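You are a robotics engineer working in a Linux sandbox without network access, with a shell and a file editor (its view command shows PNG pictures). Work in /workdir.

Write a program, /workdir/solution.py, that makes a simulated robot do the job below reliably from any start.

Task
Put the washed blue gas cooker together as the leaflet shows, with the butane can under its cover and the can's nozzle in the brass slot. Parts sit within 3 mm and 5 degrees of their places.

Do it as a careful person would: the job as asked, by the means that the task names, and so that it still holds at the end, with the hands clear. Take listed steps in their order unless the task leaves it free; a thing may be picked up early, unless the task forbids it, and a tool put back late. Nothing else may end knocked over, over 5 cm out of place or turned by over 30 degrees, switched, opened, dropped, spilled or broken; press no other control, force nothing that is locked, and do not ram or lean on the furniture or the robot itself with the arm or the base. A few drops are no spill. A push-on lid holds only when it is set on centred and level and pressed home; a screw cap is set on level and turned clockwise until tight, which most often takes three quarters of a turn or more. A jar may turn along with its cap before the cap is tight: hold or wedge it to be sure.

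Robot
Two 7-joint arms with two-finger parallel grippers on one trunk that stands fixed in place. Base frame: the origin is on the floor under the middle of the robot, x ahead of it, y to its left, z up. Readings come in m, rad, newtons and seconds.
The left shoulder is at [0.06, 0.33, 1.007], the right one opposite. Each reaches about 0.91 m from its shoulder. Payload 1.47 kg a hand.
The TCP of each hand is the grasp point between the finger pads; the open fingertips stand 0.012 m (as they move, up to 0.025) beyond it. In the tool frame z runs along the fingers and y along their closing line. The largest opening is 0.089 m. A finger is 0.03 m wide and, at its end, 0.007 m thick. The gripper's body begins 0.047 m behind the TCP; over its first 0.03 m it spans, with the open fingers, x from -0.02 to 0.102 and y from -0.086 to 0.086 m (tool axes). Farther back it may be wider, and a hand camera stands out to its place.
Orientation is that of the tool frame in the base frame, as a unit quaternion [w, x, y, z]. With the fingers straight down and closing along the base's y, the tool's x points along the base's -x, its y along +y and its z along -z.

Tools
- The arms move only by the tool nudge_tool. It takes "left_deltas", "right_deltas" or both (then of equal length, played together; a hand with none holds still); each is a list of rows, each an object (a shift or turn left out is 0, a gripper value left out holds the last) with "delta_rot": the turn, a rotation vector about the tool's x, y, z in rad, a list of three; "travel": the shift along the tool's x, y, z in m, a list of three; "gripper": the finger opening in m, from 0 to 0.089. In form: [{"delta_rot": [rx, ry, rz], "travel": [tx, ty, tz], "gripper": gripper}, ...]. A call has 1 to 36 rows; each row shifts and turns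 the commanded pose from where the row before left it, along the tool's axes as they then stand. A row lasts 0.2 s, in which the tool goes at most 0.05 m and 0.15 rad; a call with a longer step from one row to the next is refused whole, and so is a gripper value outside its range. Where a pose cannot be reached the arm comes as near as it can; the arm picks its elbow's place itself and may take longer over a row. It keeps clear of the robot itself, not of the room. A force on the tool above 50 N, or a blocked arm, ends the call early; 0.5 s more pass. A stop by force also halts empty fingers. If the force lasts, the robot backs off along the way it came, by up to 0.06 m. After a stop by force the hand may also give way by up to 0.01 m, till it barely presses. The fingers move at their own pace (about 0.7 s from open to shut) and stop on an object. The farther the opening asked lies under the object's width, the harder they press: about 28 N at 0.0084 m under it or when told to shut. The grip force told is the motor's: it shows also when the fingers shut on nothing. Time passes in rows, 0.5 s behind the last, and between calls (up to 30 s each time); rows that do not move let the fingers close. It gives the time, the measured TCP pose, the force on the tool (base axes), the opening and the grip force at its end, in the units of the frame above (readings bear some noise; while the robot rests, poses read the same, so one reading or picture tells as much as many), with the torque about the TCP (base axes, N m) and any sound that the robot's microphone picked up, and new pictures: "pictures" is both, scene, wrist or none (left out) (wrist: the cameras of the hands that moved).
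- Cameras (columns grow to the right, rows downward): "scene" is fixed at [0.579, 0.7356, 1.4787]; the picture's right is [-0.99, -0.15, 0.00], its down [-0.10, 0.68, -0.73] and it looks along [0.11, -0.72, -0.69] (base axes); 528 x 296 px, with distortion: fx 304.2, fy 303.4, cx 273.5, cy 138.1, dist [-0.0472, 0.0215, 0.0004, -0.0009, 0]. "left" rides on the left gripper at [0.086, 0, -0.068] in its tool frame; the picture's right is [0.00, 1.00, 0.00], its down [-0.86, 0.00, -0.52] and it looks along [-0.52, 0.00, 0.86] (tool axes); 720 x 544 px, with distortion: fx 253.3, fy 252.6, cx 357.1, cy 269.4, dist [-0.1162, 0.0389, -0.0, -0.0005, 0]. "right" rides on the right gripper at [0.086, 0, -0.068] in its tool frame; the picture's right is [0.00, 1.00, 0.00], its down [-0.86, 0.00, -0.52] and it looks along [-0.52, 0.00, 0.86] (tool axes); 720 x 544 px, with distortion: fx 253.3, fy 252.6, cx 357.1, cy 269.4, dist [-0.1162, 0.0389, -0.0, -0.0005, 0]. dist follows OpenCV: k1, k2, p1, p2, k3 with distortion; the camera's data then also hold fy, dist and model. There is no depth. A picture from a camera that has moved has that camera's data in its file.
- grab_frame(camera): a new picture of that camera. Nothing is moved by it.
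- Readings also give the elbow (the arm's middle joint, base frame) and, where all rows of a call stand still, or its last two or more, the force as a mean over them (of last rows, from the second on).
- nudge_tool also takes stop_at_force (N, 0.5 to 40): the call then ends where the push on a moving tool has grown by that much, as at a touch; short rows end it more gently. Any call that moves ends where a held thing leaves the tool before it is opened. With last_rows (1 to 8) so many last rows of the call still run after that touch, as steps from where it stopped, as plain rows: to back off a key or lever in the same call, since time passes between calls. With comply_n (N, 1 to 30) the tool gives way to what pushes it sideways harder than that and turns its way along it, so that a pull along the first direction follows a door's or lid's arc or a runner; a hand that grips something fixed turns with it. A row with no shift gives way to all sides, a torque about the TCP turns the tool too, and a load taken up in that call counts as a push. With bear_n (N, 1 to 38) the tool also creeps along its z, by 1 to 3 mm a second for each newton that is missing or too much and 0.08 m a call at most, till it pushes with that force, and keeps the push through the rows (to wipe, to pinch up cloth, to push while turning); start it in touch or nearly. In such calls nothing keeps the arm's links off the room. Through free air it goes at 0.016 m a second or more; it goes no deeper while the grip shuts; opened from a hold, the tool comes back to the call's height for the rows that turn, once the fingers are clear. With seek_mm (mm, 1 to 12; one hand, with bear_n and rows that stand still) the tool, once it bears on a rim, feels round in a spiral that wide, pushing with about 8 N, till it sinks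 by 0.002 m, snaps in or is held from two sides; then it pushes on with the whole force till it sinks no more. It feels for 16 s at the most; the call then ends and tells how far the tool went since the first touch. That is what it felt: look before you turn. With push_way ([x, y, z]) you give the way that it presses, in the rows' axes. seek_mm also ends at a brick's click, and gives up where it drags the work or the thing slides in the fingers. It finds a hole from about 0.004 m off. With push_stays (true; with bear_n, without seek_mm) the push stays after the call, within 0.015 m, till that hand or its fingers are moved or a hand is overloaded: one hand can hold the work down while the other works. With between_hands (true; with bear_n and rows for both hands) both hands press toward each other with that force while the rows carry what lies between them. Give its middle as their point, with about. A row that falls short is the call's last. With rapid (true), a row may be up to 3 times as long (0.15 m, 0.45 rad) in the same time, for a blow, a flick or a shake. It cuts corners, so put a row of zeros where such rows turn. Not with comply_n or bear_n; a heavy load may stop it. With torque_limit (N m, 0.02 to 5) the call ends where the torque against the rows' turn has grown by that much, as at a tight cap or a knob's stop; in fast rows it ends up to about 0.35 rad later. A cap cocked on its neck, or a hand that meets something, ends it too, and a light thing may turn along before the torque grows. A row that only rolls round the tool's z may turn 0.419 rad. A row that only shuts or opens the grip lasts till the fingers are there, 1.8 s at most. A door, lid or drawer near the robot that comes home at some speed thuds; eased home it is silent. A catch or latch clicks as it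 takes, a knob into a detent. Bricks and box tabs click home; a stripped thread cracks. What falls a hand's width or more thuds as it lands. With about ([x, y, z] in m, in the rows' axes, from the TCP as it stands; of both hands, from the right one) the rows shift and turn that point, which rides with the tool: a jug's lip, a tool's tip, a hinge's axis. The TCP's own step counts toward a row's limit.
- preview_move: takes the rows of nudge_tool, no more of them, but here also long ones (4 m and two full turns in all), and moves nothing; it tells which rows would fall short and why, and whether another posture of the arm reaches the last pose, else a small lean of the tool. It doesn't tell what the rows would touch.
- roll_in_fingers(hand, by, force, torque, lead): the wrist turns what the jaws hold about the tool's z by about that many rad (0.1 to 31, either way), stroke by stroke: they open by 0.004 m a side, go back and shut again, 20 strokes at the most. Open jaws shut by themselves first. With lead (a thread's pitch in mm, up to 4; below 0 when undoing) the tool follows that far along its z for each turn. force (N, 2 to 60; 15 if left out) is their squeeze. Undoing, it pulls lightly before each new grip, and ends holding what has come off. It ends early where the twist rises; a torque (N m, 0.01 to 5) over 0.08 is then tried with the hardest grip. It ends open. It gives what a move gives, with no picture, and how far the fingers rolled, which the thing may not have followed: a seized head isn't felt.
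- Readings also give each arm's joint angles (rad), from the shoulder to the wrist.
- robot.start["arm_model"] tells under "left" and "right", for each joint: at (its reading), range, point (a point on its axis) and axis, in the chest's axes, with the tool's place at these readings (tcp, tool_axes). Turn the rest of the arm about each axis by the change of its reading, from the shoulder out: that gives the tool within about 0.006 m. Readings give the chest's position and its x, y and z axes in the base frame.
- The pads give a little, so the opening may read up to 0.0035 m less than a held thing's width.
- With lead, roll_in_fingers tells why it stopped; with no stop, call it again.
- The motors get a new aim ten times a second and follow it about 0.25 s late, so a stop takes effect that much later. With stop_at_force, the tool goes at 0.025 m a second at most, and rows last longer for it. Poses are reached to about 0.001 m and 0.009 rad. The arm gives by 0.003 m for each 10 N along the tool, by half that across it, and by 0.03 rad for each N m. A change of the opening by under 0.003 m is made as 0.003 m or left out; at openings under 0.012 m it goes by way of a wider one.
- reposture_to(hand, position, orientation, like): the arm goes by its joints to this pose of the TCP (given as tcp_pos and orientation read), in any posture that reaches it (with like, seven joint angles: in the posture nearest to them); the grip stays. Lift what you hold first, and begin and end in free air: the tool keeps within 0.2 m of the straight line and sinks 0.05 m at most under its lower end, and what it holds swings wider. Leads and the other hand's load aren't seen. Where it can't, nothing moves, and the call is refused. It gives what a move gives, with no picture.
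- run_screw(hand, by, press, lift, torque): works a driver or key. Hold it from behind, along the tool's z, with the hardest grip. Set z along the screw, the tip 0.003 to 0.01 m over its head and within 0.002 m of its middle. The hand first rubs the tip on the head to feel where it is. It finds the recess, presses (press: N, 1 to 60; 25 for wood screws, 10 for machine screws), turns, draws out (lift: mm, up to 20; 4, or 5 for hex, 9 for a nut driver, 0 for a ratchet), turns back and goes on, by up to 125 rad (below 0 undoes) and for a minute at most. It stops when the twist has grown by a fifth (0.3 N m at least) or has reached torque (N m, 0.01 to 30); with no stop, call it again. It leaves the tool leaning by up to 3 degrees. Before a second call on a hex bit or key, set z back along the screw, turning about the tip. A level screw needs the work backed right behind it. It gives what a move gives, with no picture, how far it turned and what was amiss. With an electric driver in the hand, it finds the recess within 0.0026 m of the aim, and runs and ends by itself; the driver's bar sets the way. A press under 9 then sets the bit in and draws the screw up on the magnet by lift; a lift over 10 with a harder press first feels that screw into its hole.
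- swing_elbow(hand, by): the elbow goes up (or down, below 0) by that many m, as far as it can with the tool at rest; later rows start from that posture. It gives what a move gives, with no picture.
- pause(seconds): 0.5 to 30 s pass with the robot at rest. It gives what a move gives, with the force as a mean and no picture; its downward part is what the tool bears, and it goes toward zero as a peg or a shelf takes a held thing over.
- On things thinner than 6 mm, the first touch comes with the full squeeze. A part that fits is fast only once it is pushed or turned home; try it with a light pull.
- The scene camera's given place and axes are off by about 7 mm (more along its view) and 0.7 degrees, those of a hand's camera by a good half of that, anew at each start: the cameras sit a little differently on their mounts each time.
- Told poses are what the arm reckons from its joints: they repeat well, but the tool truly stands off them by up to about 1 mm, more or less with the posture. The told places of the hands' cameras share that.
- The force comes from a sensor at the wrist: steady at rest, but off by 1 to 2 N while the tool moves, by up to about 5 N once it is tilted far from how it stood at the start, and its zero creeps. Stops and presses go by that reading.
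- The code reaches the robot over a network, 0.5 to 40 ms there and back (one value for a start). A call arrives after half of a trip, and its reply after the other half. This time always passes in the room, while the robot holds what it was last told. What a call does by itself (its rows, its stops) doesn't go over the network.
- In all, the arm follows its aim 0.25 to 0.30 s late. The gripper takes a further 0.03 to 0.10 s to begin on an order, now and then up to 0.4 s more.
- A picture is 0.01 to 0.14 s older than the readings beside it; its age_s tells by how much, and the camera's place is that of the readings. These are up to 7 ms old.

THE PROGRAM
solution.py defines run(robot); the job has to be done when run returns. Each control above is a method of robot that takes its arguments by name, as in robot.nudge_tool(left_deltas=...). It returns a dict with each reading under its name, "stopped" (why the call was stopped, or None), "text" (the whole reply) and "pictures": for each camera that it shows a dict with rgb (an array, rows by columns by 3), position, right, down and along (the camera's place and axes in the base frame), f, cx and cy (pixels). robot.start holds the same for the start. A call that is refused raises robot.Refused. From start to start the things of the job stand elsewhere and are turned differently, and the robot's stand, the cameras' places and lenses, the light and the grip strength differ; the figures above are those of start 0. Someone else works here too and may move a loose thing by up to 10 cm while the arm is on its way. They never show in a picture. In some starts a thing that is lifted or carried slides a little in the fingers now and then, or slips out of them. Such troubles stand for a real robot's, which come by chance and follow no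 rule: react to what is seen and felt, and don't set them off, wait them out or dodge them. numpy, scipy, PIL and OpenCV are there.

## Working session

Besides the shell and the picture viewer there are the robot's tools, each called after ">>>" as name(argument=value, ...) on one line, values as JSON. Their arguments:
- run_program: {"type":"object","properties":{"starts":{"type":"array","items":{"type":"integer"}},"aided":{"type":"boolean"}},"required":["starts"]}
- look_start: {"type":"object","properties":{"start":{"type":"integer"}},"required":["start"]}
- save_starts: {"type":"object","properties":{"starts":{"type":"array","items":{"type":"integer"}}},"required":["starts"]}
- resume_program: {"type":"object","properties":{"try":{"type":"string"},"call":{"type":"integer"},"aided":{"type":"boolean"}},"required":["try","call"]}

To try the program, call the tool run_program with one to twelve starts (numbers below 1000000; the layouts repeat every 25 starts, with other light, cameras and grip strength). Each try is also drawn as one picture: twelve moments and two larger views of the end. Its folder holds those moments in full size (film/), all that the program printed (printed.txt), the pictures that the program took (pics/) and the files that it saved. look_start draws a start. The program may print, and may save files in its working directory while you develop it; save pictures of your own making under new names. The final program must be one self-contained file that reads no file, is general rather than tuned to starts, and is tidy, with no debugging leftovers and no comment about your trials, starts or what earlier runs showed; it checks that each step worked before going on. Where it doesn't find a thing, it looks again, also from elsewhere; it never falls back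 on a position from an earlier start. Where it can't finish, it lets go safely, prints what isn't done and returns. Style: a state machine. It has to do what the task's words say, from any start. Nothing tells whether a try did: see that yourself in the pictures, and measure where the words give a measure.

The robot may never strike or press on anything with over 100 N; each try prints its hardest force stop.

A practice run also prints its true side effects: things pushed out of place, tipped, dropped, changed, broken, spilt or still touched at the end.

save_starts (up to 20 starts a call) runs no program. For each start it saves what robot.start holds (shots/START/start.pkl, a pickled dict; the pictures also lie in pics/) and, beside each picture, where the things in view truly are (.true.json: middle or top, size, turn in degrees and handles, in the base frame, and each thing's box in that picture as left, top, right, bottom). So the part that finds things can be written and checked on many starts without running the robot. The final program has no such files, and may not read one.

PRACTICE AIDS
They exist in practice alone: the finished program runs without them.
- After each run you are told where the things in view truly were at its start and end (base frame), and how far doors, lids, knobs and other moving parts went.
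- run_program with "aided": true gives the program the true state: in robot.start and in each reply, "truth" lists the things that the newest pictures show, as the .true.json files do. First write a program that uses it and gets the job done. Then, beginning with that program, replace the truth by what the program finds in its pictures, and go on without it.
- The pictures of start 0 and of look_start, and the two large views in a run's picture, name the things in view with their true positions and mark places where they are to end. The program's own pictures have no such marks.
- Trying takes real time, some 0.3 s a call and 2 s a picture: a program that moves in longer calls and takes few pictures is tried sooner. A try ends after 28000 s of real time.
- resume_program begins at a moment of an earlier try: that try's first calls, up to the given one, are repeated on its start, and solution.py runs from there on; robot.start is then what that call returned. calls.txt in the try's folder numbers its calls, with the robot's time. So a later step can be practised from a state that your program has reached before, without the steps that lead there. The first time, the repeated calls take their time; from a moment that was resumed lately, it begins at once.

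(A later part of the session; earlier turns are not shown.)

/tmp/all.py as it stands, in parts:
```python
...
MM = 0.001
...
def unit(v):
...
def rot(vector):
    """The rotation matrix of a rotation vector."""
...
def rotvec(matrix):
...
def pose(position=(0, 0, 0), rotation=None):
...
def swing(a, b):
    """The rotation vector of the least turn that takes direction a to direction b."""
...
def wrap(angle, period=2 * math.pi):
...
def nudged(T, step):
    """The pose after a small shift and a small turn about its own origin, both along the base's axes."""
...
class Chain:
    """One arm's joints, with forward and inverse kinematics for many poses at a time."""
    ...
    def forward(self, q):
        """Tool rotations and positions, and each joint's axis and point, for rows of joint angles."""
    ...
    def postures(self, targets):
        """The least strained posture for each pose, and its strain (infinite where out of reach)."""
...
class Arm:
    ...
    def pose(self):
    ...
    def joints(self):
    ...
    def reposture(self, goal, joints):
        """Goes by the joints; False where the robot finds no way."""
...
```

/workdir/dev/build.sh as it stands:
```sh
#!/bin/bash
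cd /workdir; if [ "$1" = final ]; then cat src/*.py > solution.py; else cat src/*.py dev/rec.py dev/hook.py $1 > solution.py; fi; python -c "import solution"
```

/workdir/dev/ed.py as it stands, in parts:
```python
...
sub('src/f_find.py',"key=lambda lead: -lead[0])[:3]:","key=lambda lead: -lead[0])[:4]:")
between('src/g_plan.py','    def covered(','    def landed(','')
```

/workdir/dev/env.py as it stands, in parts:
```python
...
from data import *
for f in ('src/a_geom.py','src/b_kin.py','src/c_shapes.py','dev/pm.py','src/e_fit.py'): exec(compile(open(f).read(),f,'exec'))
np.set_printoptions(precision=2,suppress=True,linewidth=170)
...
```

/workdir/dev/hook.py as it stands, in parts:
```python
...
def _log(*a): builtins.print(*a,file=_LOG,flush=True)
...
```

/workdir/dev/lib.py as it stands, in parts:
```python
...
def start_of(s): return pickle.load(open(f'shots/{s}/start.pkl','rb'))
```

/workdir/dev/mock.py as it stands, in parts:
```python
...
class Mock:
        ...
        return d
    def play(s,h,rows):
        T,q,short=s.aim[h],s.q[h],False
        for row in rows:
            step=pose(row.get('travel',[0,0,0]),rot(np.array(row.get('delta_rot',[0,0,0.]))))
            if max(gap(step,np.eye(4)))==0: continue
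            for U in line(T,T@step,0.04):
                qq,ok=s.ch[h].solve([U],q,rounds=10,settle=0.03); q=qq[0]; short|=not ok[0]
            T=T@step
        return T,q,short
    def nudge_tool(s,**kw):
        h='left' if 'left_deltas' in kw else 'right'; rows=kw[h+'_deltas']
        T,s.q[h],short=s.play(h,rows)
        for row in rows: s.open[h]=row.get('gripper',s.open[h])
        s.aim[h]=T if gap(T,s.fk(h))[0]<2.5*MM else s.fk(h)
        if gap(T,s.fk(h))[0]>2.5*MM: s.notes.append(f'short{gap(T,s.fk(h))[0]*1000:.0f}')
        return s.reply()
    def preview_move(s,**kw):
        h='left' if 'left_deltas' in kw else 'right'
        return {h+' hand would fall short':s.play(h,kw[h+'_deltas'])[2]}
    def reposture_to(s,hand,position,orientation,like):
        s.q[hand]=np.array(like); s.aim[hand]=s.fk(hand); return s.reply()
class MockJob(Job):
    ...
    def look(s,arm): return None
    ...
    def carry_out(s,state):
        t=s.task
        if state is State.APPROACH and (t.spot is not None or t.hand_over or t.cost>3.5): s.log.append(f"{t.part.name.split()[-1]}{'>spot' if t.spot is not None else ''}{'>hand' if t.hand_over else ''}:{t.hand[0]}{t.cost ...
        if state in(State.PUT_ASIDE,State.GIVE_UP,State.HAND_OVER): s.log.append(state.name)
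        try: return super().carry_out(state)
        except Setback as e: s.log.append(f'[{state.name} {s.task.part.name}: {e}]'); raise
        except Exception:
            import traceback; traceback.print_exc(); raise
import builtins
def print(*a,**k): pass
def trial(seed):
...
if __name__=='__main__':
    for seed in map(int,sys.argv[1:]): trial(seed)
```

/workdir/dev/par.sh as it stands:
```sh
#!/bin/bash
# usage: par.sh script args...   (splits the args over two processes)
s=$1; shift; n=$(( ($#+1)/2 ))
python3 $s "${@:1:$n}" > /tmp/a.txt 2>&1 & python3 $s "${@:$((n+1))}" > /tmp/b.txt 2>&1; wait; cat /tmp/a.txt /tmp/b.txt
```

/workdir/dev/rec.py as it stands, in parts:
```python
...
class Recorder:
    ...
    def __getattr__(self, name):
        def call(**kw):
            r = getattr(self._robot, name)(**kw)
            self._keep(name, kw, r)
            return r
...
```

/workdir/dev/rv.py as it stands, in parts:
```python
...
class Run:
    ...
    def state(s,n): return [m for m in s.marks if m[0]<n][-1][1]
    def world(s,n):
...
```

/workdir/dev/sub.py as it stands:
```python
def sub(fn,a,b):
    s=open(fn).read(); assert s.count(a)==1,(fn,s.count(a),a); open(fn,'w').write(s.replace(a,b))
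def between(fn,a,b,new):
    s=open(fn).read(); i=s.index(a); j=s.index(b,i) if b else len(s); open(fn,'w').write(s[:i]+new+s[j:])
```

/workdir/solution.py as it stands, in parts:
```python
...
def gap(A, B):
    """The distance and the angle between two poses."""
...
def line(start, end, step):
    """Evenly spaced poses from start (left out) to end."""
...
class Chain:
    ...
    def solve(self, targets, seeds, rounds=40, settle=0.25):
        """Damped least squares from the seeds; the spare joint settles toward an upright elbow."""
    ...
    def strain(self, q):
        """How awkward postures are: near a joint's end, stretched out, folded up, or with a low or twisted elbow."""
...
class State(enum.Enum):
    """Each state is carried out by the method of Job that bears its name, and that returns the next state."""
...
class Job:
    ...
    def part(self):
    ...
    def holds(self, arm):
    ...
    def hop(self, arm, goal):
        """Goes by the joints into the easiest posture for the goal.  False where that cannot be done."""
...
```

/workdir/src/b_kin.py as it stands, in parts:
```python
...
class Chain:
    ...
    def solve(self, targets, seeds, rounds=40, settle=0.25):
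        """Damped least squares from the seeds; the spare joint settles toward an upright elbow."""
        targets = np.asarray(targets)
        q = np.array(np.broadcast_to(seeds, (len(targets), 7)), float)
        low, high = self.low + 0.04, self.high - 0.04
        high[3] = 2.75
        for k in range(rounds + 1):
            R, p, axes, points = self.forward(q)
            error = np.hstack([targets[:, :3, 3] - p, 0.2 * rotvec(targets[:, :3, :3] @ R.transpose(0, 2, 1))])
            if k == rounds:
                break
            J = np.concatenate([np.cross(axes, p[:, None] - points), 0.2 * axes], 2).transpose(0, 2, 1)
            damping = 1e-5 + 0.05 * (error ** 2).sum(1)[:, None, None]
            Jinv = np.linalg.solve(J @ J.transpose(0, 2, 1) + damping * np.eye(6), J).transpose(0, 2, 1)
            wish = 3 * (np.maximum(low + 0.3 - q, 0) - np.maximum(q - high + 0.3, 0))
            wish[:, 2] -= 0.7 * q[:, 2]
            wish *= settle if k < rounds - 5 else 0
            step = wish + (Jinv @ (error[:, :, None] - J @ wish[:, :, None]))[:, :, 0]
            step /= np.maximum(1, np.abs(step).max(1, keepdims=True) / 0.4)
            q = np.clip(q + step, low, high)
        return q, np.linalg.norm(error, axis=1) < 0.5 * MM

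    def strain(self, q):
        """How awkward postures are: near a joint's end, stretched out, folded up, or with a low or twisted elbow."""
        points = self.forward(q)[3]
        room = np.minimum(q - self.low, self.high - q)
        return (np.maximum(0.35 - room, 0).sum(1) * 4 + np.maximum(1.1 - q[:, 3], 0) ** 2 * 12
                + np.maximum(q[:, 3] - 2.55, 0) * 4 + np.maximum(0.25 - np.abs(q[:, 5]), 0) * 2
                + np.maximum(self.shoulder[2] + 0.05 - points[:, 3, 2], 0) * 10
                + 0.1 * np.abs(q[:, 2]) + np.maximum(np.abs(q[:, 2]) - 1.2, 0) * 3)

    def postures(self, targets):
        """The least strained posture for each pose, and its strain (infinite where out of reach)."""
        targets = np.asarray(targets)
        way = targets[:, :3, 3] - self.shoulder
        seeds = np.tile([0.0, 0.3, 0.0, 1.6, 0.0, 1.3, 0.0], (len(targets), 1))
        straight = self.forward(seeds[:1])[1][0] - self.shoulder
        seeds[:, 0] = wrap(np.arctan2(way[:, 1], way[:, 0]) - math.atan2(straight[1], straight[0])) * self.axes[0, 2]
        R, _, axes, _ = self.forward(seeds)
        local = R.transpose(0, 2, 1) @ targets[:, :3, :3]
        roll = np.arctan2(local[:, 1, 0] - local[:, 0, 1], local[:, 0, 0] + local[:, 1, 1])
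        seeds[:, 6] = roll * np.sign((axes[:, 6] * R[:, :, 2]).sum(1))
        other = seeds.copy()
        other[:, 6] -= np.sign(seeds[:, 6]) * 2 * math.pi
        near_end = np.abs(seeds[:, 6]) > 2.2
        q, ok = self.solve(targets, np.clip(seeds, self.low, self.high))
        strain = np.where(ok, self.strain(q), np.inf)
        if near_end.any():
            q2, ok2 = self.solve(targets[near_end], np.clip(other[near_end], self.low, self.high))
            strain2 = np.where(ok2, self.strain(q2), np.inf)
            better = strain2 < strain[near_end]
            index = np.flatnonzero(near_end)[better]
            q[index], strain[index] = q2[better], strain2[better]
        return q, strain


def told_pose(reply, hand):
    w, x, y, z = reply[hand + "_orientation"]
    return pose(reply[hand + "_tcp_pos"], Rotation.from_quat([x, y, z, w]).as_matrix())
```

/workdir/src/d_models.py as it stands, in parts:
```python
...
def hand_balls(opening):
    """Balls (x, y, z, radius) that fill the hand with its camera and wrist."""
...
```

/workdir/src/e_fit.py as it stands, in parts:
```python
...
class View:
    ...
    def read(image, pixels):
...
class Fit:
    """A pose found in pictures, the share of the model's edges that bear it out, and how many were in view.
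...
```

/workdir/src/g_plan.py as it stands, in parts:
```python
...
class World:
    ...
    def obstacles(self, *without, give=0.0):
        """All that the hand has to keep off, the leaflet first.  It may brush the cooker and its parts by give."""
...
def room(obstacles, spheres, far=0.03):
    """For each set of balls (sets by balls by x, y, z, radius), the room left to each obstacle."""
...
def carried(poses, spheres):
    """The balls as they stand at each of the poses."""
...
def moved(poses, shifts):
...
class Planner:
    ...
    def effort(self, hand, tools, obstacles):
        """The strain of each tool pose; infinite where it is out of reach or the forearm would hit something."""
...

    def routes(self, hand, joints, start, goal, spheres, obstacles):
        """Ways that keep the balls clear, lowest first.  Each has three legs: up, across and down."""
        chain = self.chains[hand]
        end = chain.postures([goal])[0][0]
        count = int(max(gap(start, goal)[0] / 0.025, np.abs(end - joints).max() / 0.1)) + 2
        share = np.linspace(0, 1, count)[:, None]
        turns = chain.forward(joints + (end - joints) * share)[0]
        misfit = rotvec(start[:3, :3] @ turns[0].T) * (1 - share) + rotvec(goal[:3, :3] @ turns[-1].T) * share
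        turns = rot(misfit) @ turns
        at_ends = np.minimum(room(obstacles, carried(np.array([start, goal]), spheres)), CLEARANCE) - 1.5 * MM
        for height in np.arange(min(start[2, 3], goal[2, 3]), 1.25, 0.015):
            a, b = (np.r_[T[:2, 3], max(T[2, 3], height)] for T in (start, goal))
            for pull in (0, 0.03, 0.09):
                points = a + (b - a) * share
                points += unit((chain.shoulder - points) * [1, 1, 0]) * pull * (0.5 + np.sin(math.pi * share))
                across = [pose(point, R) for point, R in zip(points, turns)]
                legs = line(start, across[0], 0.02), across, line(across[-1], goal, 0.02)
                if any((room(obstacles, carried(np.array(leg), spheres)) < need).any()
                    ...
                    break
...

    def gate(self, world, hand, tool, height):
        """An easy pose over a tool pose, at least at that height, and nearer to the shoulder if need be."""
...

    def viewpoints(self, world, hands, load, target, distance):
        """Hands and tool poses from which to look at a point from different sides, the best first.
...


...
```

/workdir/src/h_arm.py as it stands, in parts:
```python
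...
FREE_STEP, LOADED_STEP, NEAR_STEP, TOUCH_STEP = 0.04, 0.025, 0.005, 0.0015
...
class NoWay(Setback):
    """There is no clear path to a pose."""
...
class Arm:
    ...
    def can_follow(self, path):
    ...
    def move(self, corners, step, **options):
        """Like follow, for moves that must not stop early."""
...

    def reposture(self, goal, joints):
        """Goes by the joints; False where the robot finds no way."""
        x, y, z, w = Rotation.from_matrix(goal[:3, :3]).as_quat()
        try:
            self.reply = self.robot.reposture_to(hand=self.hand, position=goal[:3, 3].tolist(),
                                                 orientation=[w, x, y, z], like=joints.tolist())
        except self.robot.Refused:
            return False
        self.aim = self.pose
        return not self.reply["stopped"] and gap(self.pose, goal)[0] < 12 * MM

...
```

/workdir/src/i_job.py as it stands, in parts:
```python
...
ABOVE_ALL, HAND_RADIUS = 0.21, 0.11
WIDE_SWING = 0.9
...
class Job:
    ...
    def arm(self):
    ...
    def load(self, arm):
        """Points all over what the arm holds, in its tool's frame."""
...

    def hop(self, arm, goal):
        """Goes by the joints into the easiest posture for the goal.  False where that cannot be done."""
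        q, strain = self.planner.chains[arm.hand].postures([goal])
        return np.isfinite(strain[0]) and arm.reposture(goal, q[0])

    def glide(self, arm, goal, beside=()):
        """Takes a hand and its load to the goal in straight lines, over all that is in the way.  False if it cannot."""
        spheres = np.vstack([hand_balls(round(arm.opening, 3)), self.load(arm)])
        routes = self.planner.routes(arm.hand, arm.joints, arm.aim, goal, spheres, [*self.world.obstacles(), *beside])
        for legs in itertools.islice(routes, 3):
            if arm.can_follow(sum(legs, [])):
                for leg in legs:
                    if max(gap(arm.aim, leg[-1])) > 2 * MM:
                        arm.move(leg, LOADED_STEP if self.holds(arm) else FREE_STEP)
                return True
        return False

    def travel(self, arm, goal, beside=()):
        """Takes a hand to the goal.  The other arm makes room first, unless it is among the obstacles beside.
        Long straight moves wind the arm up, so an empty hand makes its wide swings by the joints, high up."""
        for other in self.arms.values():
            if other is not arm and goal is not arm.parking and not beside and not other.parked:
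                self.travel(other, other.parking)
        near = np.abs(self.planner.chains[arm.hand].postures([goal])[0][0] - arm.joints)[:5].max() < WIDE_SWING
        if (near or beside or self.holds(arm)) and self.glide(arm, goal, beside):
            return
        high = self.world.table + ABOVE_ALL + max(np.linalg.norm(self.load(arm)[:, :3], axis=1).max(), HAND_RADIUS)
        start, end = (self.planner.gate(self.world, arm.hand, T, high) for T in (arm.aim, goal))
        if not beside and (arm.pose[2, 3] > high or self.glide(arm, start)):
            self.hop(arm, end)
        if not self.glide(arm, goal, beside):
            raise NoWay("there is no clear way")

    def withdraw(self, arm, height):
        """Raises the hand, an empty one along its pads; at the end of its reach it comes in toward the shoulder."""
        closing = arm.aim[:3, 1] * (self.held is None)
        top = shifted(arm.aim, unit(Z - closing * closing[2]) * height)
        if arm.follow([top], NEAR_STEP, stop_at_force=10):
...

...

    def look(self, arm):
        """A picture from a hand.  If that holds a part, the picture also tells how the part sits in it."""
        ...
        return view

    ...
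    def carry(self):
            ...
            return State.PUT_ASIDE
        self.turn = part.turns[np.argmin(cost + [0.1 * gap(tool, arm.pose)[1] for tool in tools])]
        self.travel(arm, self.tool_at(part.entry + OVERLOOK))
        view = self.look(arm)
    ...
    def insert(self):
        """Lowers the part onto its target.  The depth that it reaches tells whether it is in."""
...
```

```bash
cd /workdir && pkill -f dev/mock.py; grep -E "^[0-9]+ (OK|FAIL)" /tmp/a.txt | tail -1 | cut -c1-100; grep -E "^[0-9]+ (OK|FAIL)" /tmp/a.txt /tmp/b.txt | wc -l; python - <<'E'
import sys; sys.path.insert(0,'dev')
from sub import sub
sub('dev/mock.py','''        except Exception:
            import traceback; traceback.print_exc(); raise
''','''        except Exception as e:
            import traceback; s.log.append('CRASH '+repr(e)+str(traceback.extract_tb(e.__traceback__)[-1])); raise
    def glide(s,arm,goal,beside=()):
        ok=super().glide(arm,goal,beside)
        if not ok and os.environ.get('WHY'):
            P=s.planner; ob=[*s.world.obstacles(),*beside]; sp=np.vstack([hand_balls(round(arm.opening,3)),s.load(arm)])
            n=len(list(itertools.islice(P.routes(arm.hand,arm.joints,arm.aim,goal,sp,ob),3)))
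            q,st=P.chains[arm.hand].postures([goal]); ups=moved([goal]*8,np.outer(np.arange(8)*0.03,Z))
            builtins.print('  glide failed',arm.hand,'routes',n,'from',arm.aim[:3,3],'to',goal[:3,3],'z',goal[:3,2],'x',goal[:3,0],'\\n     q0',arm.joints.round(1),'q1',q[0].round(1),'effort up',P.effort(arm.hand,ups,ob).round(1),'\\n     room up',(room(ob,carried(ups,sp)).min(1)*1000).round(0),'which',room(ob,carried(ups,sp)).argmin(1))
            s.fails+=1
            if s.fails>=int(os.environ['WHY']): raise SystemExit
        return ok
    fails=0
def fit_pose(shape,T,*a,**k): return Fit(T,1,200,False)
''')
sub('dev/mock.py','''    for seed in map(int,sys.argv[1:]): trial(seed)''','''    for seed in map(int,sys.argv[1:]):
        if os.environ.get('WHY'): builtins.print('seed',seed)
        with contextlib.suppress(SystemExit): trial(seed)''')
E
WHY=2 timeout 500 dev/par.sh dev/mock.py 14 36 43 53 61 66 111 176 | cut -c1-250 | head -70
```

```text
85 FAIL board[ 0.71 -0.11] body[ 0.681 -0.112] 5 205s can>hand:r0.8 HAND_OVER HAND_OVER HAND_OVER HA
170
seed 14
  glide failed right routes 3 from [ 0.391 -0.046  1.06 ] to [ 0.391 -0.046  0.83 ] z [ 0.574  0.    -0.819] x [-0.819  0.    -0.574] 
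     q0 [ 0.9 -0.4  0.   2.4 -0.6  0.9 -1.9] q1 [ 1.1  0.3  0.1  2.3  1.9 -0.6  2.2] effort up [0.  0.1 0.2 0.1 0.  0.  0.  0. ] 
     room up [30. 30. 30. 30. 30. 30. 30. 30.] which [0 0 0 0 0 0 0 0]
14 OK board[ 0.61 -0.11] body[ 0.631 -0.119] -111 27s [APPROACH silver cup: there is no clear way]
seed 36
  glide failed left routes 3 from [0.552 0.369 1.06 ] to [0.552 0.369 0.84 ] z [-0.209 -0.354 -0.912] x [-0.873 -0.354  0.337] 
     q0 [-0.4  0.3  0.2  1.4  0.3  1.7 -2.9] q1 [-0.5  0.5  0.4  1.8  0.2  1.2 -3. ] effort up [1.1 1.1 1.1 1.1 1.1 1.  1.  0.9] 
     room up [30. 30. 30. 30. 30. 30. 30. 30.] which [0 0 0 0 0 0 0 0]
  glide failed left routes 3 from [0.561 0.383 1.096] to [0.552 0.369 0.84 ] z [-0.209 -0.354 -0.912] x [-0.873 -0.354  0.337] 
     q0 [-0.4  0.4  0.2  1.2  0.3  1.9 -2.9] q1 [-0.5  0.5  0.4  1.8  0.2  1.2 -3. ] effort up [1.1 1.1 1.1 1.1 1.1 1.  1.  0.9] 
     room up [30. 30. 30. 30. 30. 30. 30. 30.] which [0 0 0 0 0 0 0 0]
seed 43
  glide failed left routes 3 from [0.481 0.104 0.813] to [0.66  0.082 0.903] z [-0.  0. -1.] x [-0.966 -0.259  0.   ] 
     q0 [ 0.7  0.4  0.2  2.3  1.6 -0.5  2.6] q1 [ 0.4  0.7  0.   1.3  0.   1.2 -2.5] effort up [0.  0.  0.  0.1 0.6 2.3 inf inf] 
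     room up [30. 30. 30. 30. 30. 30. 30. 30.] which [0 0 0 0 0 0 0 0]
  glide failed left routes 3 from [0.481 0.104 0.813] to [0.481 0.104 1.06 ] z [ 0.574  0.    -0.819] x [-0.791 -0.259 -0.554] 
     q0 [ 0.7  0.4  0.2  2.3  1.6 -0.5  2.6] q1 [ 0.6 -0.4  0.   2.3 -0.5  0.7 -2. ] effort up [0. 0. 0. 0. 0. 0. 0. 0.] 
     room up [30. 30. 30. 30. 30. 30. 30. 30.] which [0 0 0 0 0 0 0 0]
seed 53
  glide failed left routes 0 from [0.632 0.341 0.813] to [ 0.669 -0.118  0.915] z [ 0.496  0.063 -0.866] x [0.859 0.108 0.5  ] 
     q0 [ 2.3 -1.8 -1.6  2.1  0.4 -1.6 -1.3] q1 [ 0.7  0.8 -0.   1.1 -0.5  0.9  1.1] effort up [0.  0.  0.2 0.5 1.4 6.  inf inf] 
     room up [30. 30. 30. 30. 30. 30. 30. 30.] which [0 0 0 0 0 0 0 0]
  glide failed left routes 0 from [0.632 0.341 0.813] to [0.632 0.341 1.06 ] z [ 0.789  0.25  -0.561] x [0.427 0.433 0.794] 
     q0 [ 2.3 -1.8 -1.6  2.1  0.4 -1.6 -1.3] q1 [-0.1 -0.1  0.   2.2 -1.3  0.2  1.7] effort up [0.1 0.  0.  0.  0.  0.  0.  0. ] 
     room up [30. 30. 30. 30. 30. 30. 30. 30.] which [0 0 0 0 0 0 0 0]
seed 61
  glide failed left routes 3 from [ 0.571 -0.004  1.06 ] to [0.538 0.379 0.806] z [ 0.868  0.129 -0.478] x [0.444 0.224 0.867] 
     q0 [ 0.6  0.5  0.   1.1 -0.   1.6  1.6] q1 [-0.1  0.7  0.   2.7  0.1 -1.3  0.2] effort up [0.6 0.8 inf inf inf inf inf inf] 
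     room up [30. 30. 30. 30. 30. 30. 30. 30.] which [0 0 0 0 0 0 0 0]
  glide failed left routes 3 from [0.351 0.362 1.06 ] to [0.6   0.389 0.845] z [ 0.035  0.    -0.999] x [-0.999  0.    -0.035] 
     q0 [-0.5 -0.7  0.3  2.4  0.2  1.4  2.8] q1 [ 0.2  0.4 -0.3  1.9  0.2  0.8  2.9] effort up [0.9 1.  1.1 1.1 1.2 1.2 1.2 1.2] 
     room up [30. 30. 30. 30. 30. 30. 30. 30.] which [0 0 0 0 0 0 0 0]
seed 66
  glide failed left routes 3 from [ 0.528 -0.091  1.06 ] to [ 0.528 -0.091  0.813] z [ 0.899 -0.438  0.   ] x [-0. -0.  1.] 
     q0 [ 0.8  0.1  0.   2.2 -2.6  0.8  2.7] q1 [ 1.1  1.2 -0.2  1.9  0.6 -1.4  0.1] effort up [0.5 0.4 0.4 0.3 0.1 0.  0.  0.4] 
     room up [25. 30. 30. 30. 30. 30. 30. 30.] which [2 0 0 0 0 0 0 0]
  glide failed left routes 3 from [ 0.528 -0.091  1.06 ] to [ 0.528 -0.091  0.813] z [ 0.899 -0.438  0.   ] x [-0. -0.  1.] 
     q0 [ 0.8  0.1  0.   2.2 -2.6  0.8  2.7] q1 [ 1.1  1.2 -0.2  1.9  0.6 -1.4  0.1] effort up [0.5 0.4 0.4 0.3 0.1 0.  0.  0.4] 
     room up [25. 30. 30. 30. 30. 30. 30. 30.] which [2 0 0 0 0 0 0 0]
seed 111
  glide failed left routes 3 from [0.538 0.329 1.06 ] to [0.538 0.329 0.806] z [ 0.868  0.129 -0.478] x [0.444 0.224 0.867] 
     q0 [-0.7 -0.5  0.5  2.7 -0.8 -0.3  1.1] q1 [ 0.1  0.7  0.   2.7  0.3 -1.3  0.2] effort up [0.5 0.7 inf inf inf inf inf inf] 
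     room up [30. 30. 30. 30. 30. 30. 30. 30.] which [0 0 0 0 0 0 0 0]
  glide failed left routes 3 from [0.596 0.358 1.06 ] to [0.596 0.358 0.842] z [ 0.092 -0.25  -0.964] x [-0.901 -0.433  0.027] 
     q0 [-0.2  0.1  0.1  1.6  0.3  1.3 -2.9] q1 [-0.5  0.4  0.4  2.   0.2  0.7 -3. ] effort up [1.1 1.1 1.1 1.1 1.  1.  0.9 0.8] 
     room up [30. 30. 30. 30. 30. 30. 30. 30.] which [0 0 0 0 0 0 0 0]
seed 176
  glide failed left routes 3 from [ 0.423 -0.122  1.06 ] to [ 0.423 -0.122  0.833] z [ 0.819 -0.512 -0.259] x [ 0.219 -0.137  0.966] 
     q0 [ 0.9 -0.1  0.   2.3 -2.2  0.5  2.4] q1 [ 1.4  0.9 -0.3  2.3  0.6 -1.2  0.2] effort up [0.  0.1 0.4 0.2 0.  0.  0.  0. ] 
     room up [30. 30. 30. 30. 30. 30. 30. 30.] which [0 0 0 0 0 0 0 0]
176 OK board[0.61 0.09] body[0.61 0.09] -90 23s [APPROACH butane can: there is no clear way]
```

```bash
cd /workdir && cat > /tmp/r.py <<'E'
exec(open('dev/lib.py').read())
c=Chain(start_of(0),'left'); print(c.low,c.high)
E
python /tmp/r.py; cat dev/rv.py dev/po.py; ls runs | cut -c1-3 | uniq -c | tail -8 | tr '\n' ' '
```

```text
[-3.054 -2.025 -3.054 -0.052 -3.054 -1.658 -3.054] [3.054 2.059 3.054 3.159 3.054 3.107 3.054]
exec(open('dev/lib.py').read())
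BYNAME={t.name:t for t in (BOARD,BODY,*PARTS)}
TRUE={th:NAMES[k] for k,th in KEY.items()}
class Run:
    """views, worlds and truth of a logged run, by call number"""
    def __init__(s,d):
        s.d=d; pics,s.log=load_run(d); s.pics={}
        for h,p,r,t in pics:
            n=next(i for i,e in enumerate(s.log) if e[2] is r)
            if 'state' in r: s.pics[n]=(h,p,r,t)
        s.states={}; st=None; part=None
        import re
        s.marks=[(int(m[1]),m[2],m[3]) for m in (re.match(r'#(\d+) ([A-Z_]+)(.*)',l) for l in open(d+'/dev.log')) if m]
    def state(s,n): return [m for m in s.marks if m[0]<n][-1][1]
    def world(s,n):
        st=s.pics[n][2]['state']; W=World(); W.poses={BYNAME[k]:T for k,T in st['poses'].items()}; W.stance=st['stance']
        if st['seated']: W.set_seated([BYNAME[k] for k in st['seated']])
        return W
    def part(s,n): return BYNAME.get(s.pics[n][2]['state']['part'])
    def held(s,n): return s.pics[n][2]['state']['held']
    def truth(s,n,th=None):
        t=s.pics[n][3]; return t if th is None else t.get(TRUE[th])
    def view(s,n):
        h,p,r,t=s.pics[n]; L=Lens(); L.mount=r['state']['mount']
        if n<16:
            L.mount=next((q[2]['state']['mount'] for m,q in s.pics.items() if m>=16 and q[0]==h),L.mount)
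        v=View(rgb(dict(p)),float(np.clip(r[h+'_opening'],0,WIDE_OPEN)),L)
        if s.held(n) is not None: v.add_screen(s.part(n).shape,v.tool@s.held(n))
        return v
    def err(s,n,th,T):
        t=s.truth(n,th); return (apply(T,th.shape.middle if th is not BODY else [0,-0.009,0.0413])-t['centre'])/MM
exec(open('dev/rv.py').read())
np.set_printoptions(precision=2,suppress=True,linewidth=200)
tot=0
for d in sys.argv[1:]:
    R=Run(d); ch={h:Chain(R.log[0][2],h) for h in('left','right')}
    last=None
    for n,(h,p,r,t) in sorted(R.pics.items()):
        st=R.state(n) if n>0 else ''
        if st in('LIFT','GRASP','ALIGN','INSPECT'): continue
        q=np.array(r[h+'_joint angles']); T=told_pose(r,h); qc,s=ch[h].postures([T])
        e=np.linalg.norm(ch[h].forward(qc)[3][0,3]-ch[h].forward(q[None])[3][0,3]); tot+=1
        sr=ch[h].strain(q[None])[0]
        if e>0.16 or sr>s[0]+1.5: print(d[5:],n,st,r['state']['part'],h,f'de{e:.2f} strain{sr:.1f}/{s[0]:.1f}',q,qc[0])
print(tot)
      1 023       4 024       1 025       8 026       6 027       8 028      12 029      12 030 
```

```bash
cd /workdir && cat > dev/ns.py <<'E'
exec(open('dev/lib.py').read())
np.set_printoptions(precision=2,suppress=True,linewidth=200)
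cases=[]
for d in sorted(glob.glob('runs/02[678]_*')):
    log=pickle.load(open(d+'/log.pkl','rb')); ch={h:Chain(log[0][2],h) for h in('left','right')}; last=log[0][2]
    for name,kw,r in log[1:]:
        if name=='preview_move': continue
        if name=='nudge_tool' and not r['stopped']:
            h='left' if 'left_deltas' in kw else 'right'; q0,q1=(np.array(x[h+'_joint angles']) for x in(last,r))
            if np.abs(q1-q0).max()>0.5: cases.append((ch[h],q0,q1,kw[h+'_deltas']))
        last=r
print(len(cases)); pickle.dump([(q0,q1) for _,q0,q1,_ in cases],open('/tmp/c.pkl','wb'))
def jac(c,q):
    R,p,axes,points=c.forward(q[None]); return R[0],p[0],np.hstack([np.cross(axes[0],p[0]-points[0]),0.2*axes[0]]).T
def play(c,q,rows,w,pull):
    R,p,_=jac(c,q); T=pose(p,R); q=q.copy(); ns=[]
    for row in rows:
        T=T@pose(row.get('travel',[0,0,0]),rot(np.array(row.get('delta_rot',[0,0,0.]))))
        for k in range(3):
            R,p,J=jac(c,q); e=np.r_[T[:3,3]-p,0.2*rotvec(T[:3,:3]@R.T)]; Jw=J*w
            Ji=(w[:,None]*Jw.T)@np.linalg.inv(Jw@Jw.T+1e-6*np.eye(6)); u=pull(q)*(k==0)
            q+=u+Ji@(e-J@u)
    return q
cs=cases[::3]
for nm,w,pull in [('minnorm',np.ones(7),lambda q:0*q),('mid.02',np.ones(7),lambda q:-0.02*(q-[0,0,0,1.55,0,.7,0])),('mid.06',np.ones(7),lambda q:-0.06*(q-[0,0,0,1.55,0,.7,0])),('q2 .03',np.ones(7),lambda q:-0.03*q*[0,0,1,0,0,0,0]),('wrist2',np.array([1,1,1,1,2,2,2.]),lambda q:0*q)]:
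    e=np.array([np.abs(play(c,q0,rows,w,pull)-q1).max() for c,q0,q1,rows in cs]); print(nm,np.percentile(e,[25,50,75,90,97]))
print('q2 change',np.percentile([abs(q1[2]-q0[2]) for _,q0,q1,_ in cs],[25,50,75,90,97]))
E
python dev/ns.py
```

```text
452
minnorm [0.01 0.01 0.03 0.04 0.1 ]
mid.02 [0.03 0.06 0.14 0.24 0.33]
mid.06 [0.07 0.16 0.29 0.51 0.78]
q2 .03 [0.02 0.05 0.09 0.18 0.28]
wrist2 [0.04 0.12 0.26 0.45 0.63]
q2 change [0.11 0.26 0.48 0.68 1.13]
```

```bash
cd /workdir && cp -r src src_v24 && cp solution.py solution_v24.py.txt && python - <<'E'
import sys; sys.path.insert(0,'dev')
from sub import sub, between
between('dev/mock.py','    def play(s,h,rows):','    def nudge_tool','''    def play(s,h,rows):
        T,q,short,c=s.aim[h],s.q[h].copy(),False,s.ch[h]; hi=c.high.copy(); hi[3]=2.8
        for row in rows:
            step=pose(row.get('travel',[0,0,0]),rot(np.array(row.get('delta_rot',[0,0,0.]))))
            if max(gap(step,np.eye(4)))==0: continue
            for U in line(T,T@step,0.03):
                for k in range(25):
                    R,p,ax,pt=c.forward(q[None]); e=np.r_[U[:3,3]-p[0],0.2*rotvec(U[:3,:3]@R[0].T)]
                    if np.linalg.norm(e)<2e-4: break
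                    J=np.hstack([np.cross(ax[0],p[0]-pt[0]),0.2*ax[0]]).T; free=np.ones(7)
                    for _ in range(3):
                        Jf=J*free; d=Jf.T@np.linalg.solve(Jf@Jf.T+2e-5*np.eye(6),e)
                        bad=((q>=hi-0.02)&(d>0))|((q<=c.low+0.02)&(d<0))
                        if not bad.any(): break
                        free[bad]=0
                    q=np.clip(q+d/max(1,np.abs(d).max()/0.1),c.low+0.02,hi-0.02)
                short|=np.linalg.norm(e)>2e-3
            T=T@step
        return T,q,short
''')
sub('dev/mock.py','''        if state in(State.PUT_ASIDE''','''        if state in(State.GRASP,State.INSERT):
            st=s.planner.chains[t.hand].strain(s.arm.joints[None])[0]
            if st>3: s.log.append(f'strain{st:.0f}@{state.name[0]}-{t.part.name.split()[-1]}')
        if state in(State.PUT_ASIDE''')
sub('dev/mock.py','''    def glide(s,arm,goal,beside=()):
''','''    def hop(s,arm,*a):
        if s.holds(arm): s.log.append('loadedhop-'+s.part.name.split()[-1])
        return super().hop(arm,*a)
    def glide(s,arm,goal,beside=()):
''')
E
timeout 560 dev/par.sh dev/mock.py 14 36 43 53 61 66 111 176 178 13 28 78 | cut -c1-230 | head -30
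```

```text
14 OK board[ 0.61 -0.11] body[ 0.631 -0.119] -111 25s [APPROACH silver cup: there is no clear way]
36 OK board[ 0.61 -0.11] body[ 0.628 -0.118] -88 19s ring:l3.9
43 OK board[0.66 0.04] body[0.66 0.04] -90 18s 
53 OK board[ 0.71 -0.11] body[ 0.666 -0.075] 97 16s strain5@G-ring loadedhop-ring
61 OK board[ 0.66 -0.06] body[ 0.654 -0.043] -16 20s strain3@G-cap strain5@I-cap
66 OK board[0.71 0.09] body[0.73  0.113] 88 12s 
111 OK board[ 0.66 -0.11] body[ 0.66 -0.11] -90 17s strain3@G-cap strain7@I-cap
176 OK board[0.61 0.09] body[0.61 0.09] -90 18s 
178 OK board[0.66 0.04] body[0.66 0.04] -90 20s strain4@G-cap loadedhop-cap
13 OK board[0.71 0.09] body[0.719 0.071] 5 28s body>spot:l0.0 can>spot:r2.6
28 OK board[0.71 0.09] body[0.714 0.053] 13 20s can>spot:l3.3
78 OK board[ 0.71 -0.01] body[0.687 0.017] -5 22s body>spot:l0.0 can:r4.3
```

```bash
cd /workdir && python - <<'E'
import sys; sys.path.insert(0,'dev')
from sub import sub, between
between('src/b_kin.py','        other = seeds.copy()\n','\n\ndef told_pose','''        q, strain = self.solve(targets, seeds)
        unwound, flipped = seeds.copy(), q.copy()
        unwound[:, 6] -= np.sign(seeds[:, 6]) * 2 * math.pi
        flipped[:, 4:] = wrap(q[:, 4:] * [1, -1, 1] + [math.pi, 0, math.pi])
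        for other, promising in ((unwound, np.abs(seeds[:, 6]) > 2.2), (flipped, np.abs(q[:, 4]) > 1.3)):
            index = np.flatnonzero(promising)
            if len(index):
                other_q, other_strain = self.solve(targets[index], other[index])
                better = other_strain < strain[index]
                q[index[better]], strain[index[better]] = other_q[better], other_strain[better]
        return q, strain

    def trail(self, joints, paths):
        """The postures in which paths of equal length end, and the worst strain along each.
        As in the robot's straight moves, the joints turn as little as they can."""
        worst = np.zeros(len(paths))
        for poses in np.swapaxes(paths, 0, 1):
            joints, strain = self.solve(poses, joints, rounds=6, settle=0)
            worst = np.maximum(worst, strain)
        return joints, worst
''')
sub('src/b_kin.py','''        """Damped least squares from the seeds; the spare joint settles toward an upright elbow."""
        targets = np.asarray(targets)
        q = np.array(np.broadcast_to(seeds, (len(targets), 7)), float)
''','''        """Postures near the seeds, by damped least squares, and their strain (infinite where the pose is missed).
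        The spare joint settles toward an upright elbow."""
        q = np.clip(np.broadcast_to(seeds, (len(targets), 7)), self.low, self.high)
''')
sub('src/b_kin.py','''        return q, np.linalg.norm(error, axis=1) < 0.5 * MM
''','''        return q, np.where(np.linalg.norm(error, axis=1) < 0.5 * MM, self.strain(q), np.inf)
''')
sub('src/b_kin.py','''        """How awkward postures are: near a joint's end, stretched out, folded up, or with a low or twisted elbow."""''',
'''        """How awkward postures are: near a joint's end, stretched out, folded up, low at the elbow, or twisted."""''')
sub('src/b_kin.py','''                + 0.1 * np.abs(q[:, 2]) + np.maximum(np.abs(q[:, 2]) - 1.2, 0) * 3)''',
'''                + 0.1 * np.abs(q[:, 2]) + np.maximum(np.abs(q[:, 2]) - 1.2, 0) * 3
                + np.maximum(np.abs(q[:, 4]) - 1.3, 0) * 0.4)''')
between('src/g_plan.py','    def gate(self','    def viewpoints','''    def gate(self, world, hand, tool, joints, height):
        """An easy pose over a tool pose, at least at that height, and the joints in which a straight move from the
        given ones ends there.  If need be it is nearer to the shoulder or farther off, and leans less."""
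        chain = self.chains[hand]
        inward, rise = unit((chain.shoulder - tool[:3, 3]) * [1, 1, 0]), Z * max(height - tool[2, 3], 0)
        ways = np.array(list(itertools.product(np.arange(-0.1, 0.3, 0.05), (0, 0.5, 1))))
        changes = [np.r_[rise + inward * pull, swing(tool[:3, 2], -Z) * righting] for pull, righting in ways]
        paths = np.array([[nudged(tool, change * k / 12) for k in range(1, 13)] for change in changes])
        ends, strain = chain.trail(joints, paths)
        k = np.argmin(np.minimum(strain, 20) + self.effort(hand, paths[:, -1], world.obstacles()) + np.abs(ways) @ (2, 0.6))
        return paths[k, -1], ends[k] if np.isfinite(strain[k]) else None

''')
between('src/i_job.py','    def hop(self','    def glide','''    def posture(self, arm, tool):
        return self.planner.chains[arm.hand].postures([tool])[0][0]

    def hop(self, arm, goal, joints=None):
        """Goes by the joints to the goal, into the given posture or else the easiest.  False where that fails."""
        return arm.reposture(goal, self.posture(arm, goal) if joints is None else joints)

''')
E
grep -n "def glide" -A 32 src/i_job.py | head -5
```

```text
98:    def glide(self, arm, goal, beside=()):
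99-        """Takes a hand and its load to the goal in straight lines, over all that is in the way.  False if it cannot."""
100-        spheres = np.vstack([hand_balls(round(arm.opening, 3)), self.load(arm)])
101-        routes = self.planner.routes(arm.hand, arm.joints, arm.aim, goal, spheres, [*self.world.obstacles(), *beside])
102-        for legs in itertools.islice(routes, 3):
```

```bash
cd /workdir && python - <<'E'
import sys; sys.path.insert(0,'dev')
from sub import sub, between
sub('src/g_plan.py','''        k = np.argmin(np.minimum(strain, 20) + self.effort(hand, paths[:, -1], world.obstacles()) + np.abs(ways) @ (2, 0.6))
        return paths[k, -1], ends[k] if np.isfinite(strain[k]) else None
''','''        gates = paths[:, -1]
        k = np.argmin(np.minimum(strain, 20) + self.effort(hand, gates, world.obstacles()) + np.abs(ways) @ (2, 0.6))
        return gates[k], ends[k] if np.isfinite(strain[k]) else chain.easiest(gates[k])
''')
sub('src/b_kin.py','''    def trail(self''','''    def easiest(self, target):
        return self.postures([target])[0][0]

    def trail(self''')
sub('src/g_plan.py','''    def routes(self, hand, joints, start, goal, spheres, obstacles):
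        """Ways that keep the balls clear, lowest first.  Each has three legs: up, across and down."""
        chain = self.chains[hand]
        end = chain.postures([goal])[0][0]
''','''    def routes(self, hand, start, joints, goal, end, spheres, obstacles):
        """Ways from a pose and its joints to another that keep the balls clear, lowest first.
        Each has three legs: up, across and down."""
        chain = self.chains[hand]
''')
between('src/i_job.py','    def posture(self','    def withdraw','''    def hop(self, arm, goal):
        """Goes by the joints into the easiest posture for the goal, where there is one."""
        (joints,), (strain,) = self.planner.chains[arm.hand].postures([goal])
        if np.isfinite(strain):
            arm.reposture(goal, joints)

    def glide(self, arm, goal, joints, beside=()):
        """Takes a hand and its load to the goal in straight lines, over all that is in the way.  False if it cannot."""
        spheres = np.vstack([hand_balls(round(arm.opening, 3)), self.load(arm)])
        obstacles = [*self.world.obstacles(), *beside]
        routes = self.planner.routes(arm.hand, arm.aim, arm.joints, goal, joints, spheres, obstacles)
        for legs in itertools.islice(routes, 3):
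            if arm.can_follow(sum(legs, [])):
                for leg in legs:
                    if max(gap(arm.aim, leg[-1])) > 2 * MM:
                        arm.move(leg, LOADED_STEP if self.holds(arm) else FREE_STEP)
                return True
        return False

    def travel(self, arm, goal, beside=()):
        """Takes a hand to the goal.  The other arm makes room first, unless it is among the obstacles beside.
        Long straight moves wind the arm up, so an empty hand makes its wide swings by the joints, high up."""
        for other in self.arms.values():
            if other is not arm and goal is not arm.parking and not beside and not other.parked:
                self.travel(other, other.parking)
        joints = self.planner.chains[arm.hand].easiest(goal)
        near = np.abs(joints - arm.joints)[:5].max() < WIDE_SWING
        if (near or beside or self.holds(arm)) and self.glide(arm, goal, joints, beside):
            return
        high = self.world.table + ABOVE_ALL + max(np.linalg.norm(self.load(arm)[:, :3], axis=1).max(), HAND_RADIUS)
        gate = functools.partial(self.planner.gate, self.world, arm.hand, high)
        if not beside and (arm.pose[2, 3] > high or self.glide(arm, *gate(arm.aim, arm.joints))):
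            arm.reposture(*gate(goal, joints))
        if not self.glide(arm, goal, joints, beside):
            raise NoWay("there is no clear way")

''')
sub('src/g_plan.py','def gate(self, world, hand, tool, joints, height):','def gate(self, world, hand, height, tool, joints):')
sub('src/i_job.py','''        self.turn = part.turns[np.argmin(cost + [0.1 * gap(tool, arm.pose)[1] for tool in tools])]
''','''        swings = np.abs(self.planner.chains[arm.hand].postures(tools)[0] - arm.joints)[:, 4:].sum(1)
        self.turn = part.turns[np.argmin(cost + 0.1 * swings)]
''')
between('src/h_arm.py','    def reposture(self','    def look(self','''    def reposture(self, goal, joints):
        """Goes by the joints, or stays where it is if the robot finds no way."""
        x, y, z, w = Rotation.from_matrix(goal[:3, :3]).as_quat()
        with contextlib.suppress(self.robot.Refused):
            self.reply = self.robot.reposture_to(hand=self.hand, position=goal[:3, 3].tolist(),
                                                 orientation=[w, x, y, z], like=joints.tolist())
            self.aim = self.pose

''')
sub('dev/mock.py','''    def hop(s,arm,*a):
        if s.holds(arm): s.log.append('loadedhop-'+s.part.name.split()[-1])
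        return super().hop(arm,*a)
    def glide(s,arm,goal,beside=()):
        ok=super().glide(arm,goal,beside)
''','''    def glide(s,arm,goal,joints,beside=()):
        ok=super().glide(arm,goal,joints,beside)
        if not ok: s.log.append('noglide'+('-'+s.part.name.split()[-1] if s.holds(arm) else ''))
''')
sub('dev/mock.py','P.routes(arm.hand,arm.joints,arm.aim,goal,sp,ob)','P.routes(arm.hand,arm.aim,arm.joints,goal,joints,sp,ob)')
between('dev/hook.py','    def hop(self','    def look(self','''    def glide(self,arm,goal,joints,beside=()):
        ok=super().glide(arm,goal,joints,beside)
        if not ok: _log('   GLIDE FAILED None',arm.hand,arm.pose[:3,3]*1000,goal[:3,3]*1000,arm.joints,joints)
        return ok
''')
sub('dev/rec.py','''            r = getattr(self._robot, name)(**kw)
''','''            try: r = getattr(self._robot, name)(**kw)
            except self.Refused as e: _log('   REFUSED None', name, str(e)[:200]); raise
''')
E
grep -n "\.solve(" src/*.py | grep -v linalg; timeout 560 dev/par.sh dev/mock.py 14 36 43 53 61 66 111 176 178 13 28 78 | cut -c1-230 | head -30
```

```text
src/b_kin.py:74:        q, strain = self.solve(targets, seeds)
src/b_kin.py:81:                other_q, other_strain = self.solve(targets[index], other[index])
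src/b_kin.py:94:            joints, strain = self.solve(poses, joints, rounds=6, settle=0)
14 OK board[ 0.61 -0.11] body[ 0.631 -0.119] -111 20s 
36 OK board[ 0.61 -0.11] body[ 0.628 -0.118] -88 19s ring:l3.9
43 OK board[0.66 0.04] body[0.66 0.04] -90 19s 
53 OK board[ 0.71 -0.11] body[ 0.666 -0.075] 97 18s 
61 OK board[ 0.66 -0.06] body[ 0.654 -0.043] -16 19s 
66 OK board[0.71 0.09] body[0.73  0.113] 88 14s 
111 OK board[ 0.66 -0.11] body[ 0.66 -0.11] -90 17s 
176 OK board[0.61 0.09] body[0.61 0.09] -90 18s 
178 OK board[0.66 0.04] body[0.66 0.04] -90 18s 
13 OK board[0.71 0.09] body[0.719 0.071] 5 32s body>spot:l0.0 can>spot:r2.6
28 OK board[0.71 0.09] body[0.714 0.053] 13 22s can>spot:l3.4
78 OK board[ 0.71 -0.01] body[0.687 0.017] -5 25s body>spot:l0.0
```

```bash
cd /workdir && dev/par.sh dev/mock.py $(seq 80 279) > /tmp/mock1.txt; grep -c " OK " /tmp/mock1.txt
```

```text
Still running in the background as job /tmp/bash_jobs.1000/a793834818e0 (pid 9573).
```

```bash
grep -c " OK " /tmp/mock1.txt; grep -v "s $" /tmp/mock1.txt | cut -c1-200 | head -45
```

```text
199
84 OK board[0.71 0.04] body[0.712 0.071] 73 16s cover:r3.9
85 FAIL board[ 0.71 -0.11] body[ 0.681 -0.112] 5 68s can>hand:r0.8 HAND_OVER PUT_ASIDE strain8@I-can SEARCH butane can SEARCH butane can GIVE_UP
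94 OK board[ 0.56 -0.06] body[ 0.559 -0.096] -2 23s noglide-can
102 OK board[ 0.66 -0.11] body[ 0.671 -0.126] 12 26s body>spot:r0.0
109 OK board[ 0.66 -0.01] body[ 0.663 -0.023] 5 25s can>spot:r3.4 noglide-can
110 OK board[0.66 0.09] body[0.658 0.09 ] -0 19s can:r5.1
115 OK board[0.71 0.04] body[0.69  0.066] -13 24s body>spot:l0.0
116 OK board[ 0.61 -0.11] body[ 0.635 -0.074] 18 25s can>spot:l1.0
127 OK board[ 0.66 -0.11] body[ 0.686 -0.085] 86 21s can>spot:r1.3
149 OK board[0.71 0.09] body[0.676 0.091] 6 20s can>spot:r1.7
153 OK board[0.71 0.09] body[0.672 0.096] 81 17s noglide-cup
172 OK board[ 0.61 -0.11] body[ 0.595 -0.125] -15 24s noglide [APPROACH butane can: there is no clear way]
173 OK board[ 0.71 -0.11] body[ 0.717 -0.132] 93 18s can>spot:r1.7
183 OK board[0.56 0.09] body[0.586 0.125] 70 21s noglide-can
199 OK board[0.66 0.04] body[0.613 0.077] -2 20s noglide-can
204 OK board[ 0.71 -0.01] body[ 0.698 -0.032] 78 16s strain17@I-can short4
205 OK board[0.66 0.09] body[0.671 0.065] -1 24s can>spot:l3.6
217 OK board[0.71 0.09] body[0.71  0.103] 6 28s body>spot:l0.0 can>spot:r1.8
223 OK board[0.61 0.09] body[0.604 0.075] 97 22s noglide-can
236 OK board[0.66 0.09] body[0.681 0.109] -20 23s body>spot:l0.0 can:r4.0
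247 OK board[0.61 0.04] body[0.596 0.046] 98 21s noglide-can
249 OK board[0.71 0.09] body[0.733 0.053] -3 59s body>spot:r0.2 body>spot:l0.0 body>spot:l0.0 can>spot:r2.7 cover>spot:r1.4
252 OK board[ 0.71 -0.01] body[ 0.719 -0.004] 10 31s body>spot:r0.2 can>spot:r2.9
254 OK board[ 0.61 -0.01] body[ 0.612 -0.036] -16 20s noglide-can
255 OK board[0.56 0.09] body[0.566 0.097] 7 20s noglide-cover
269 OK board[ 0.71 -0.06] body[ 0.68  -0.025] 19 19s can>spot:l1.7
```

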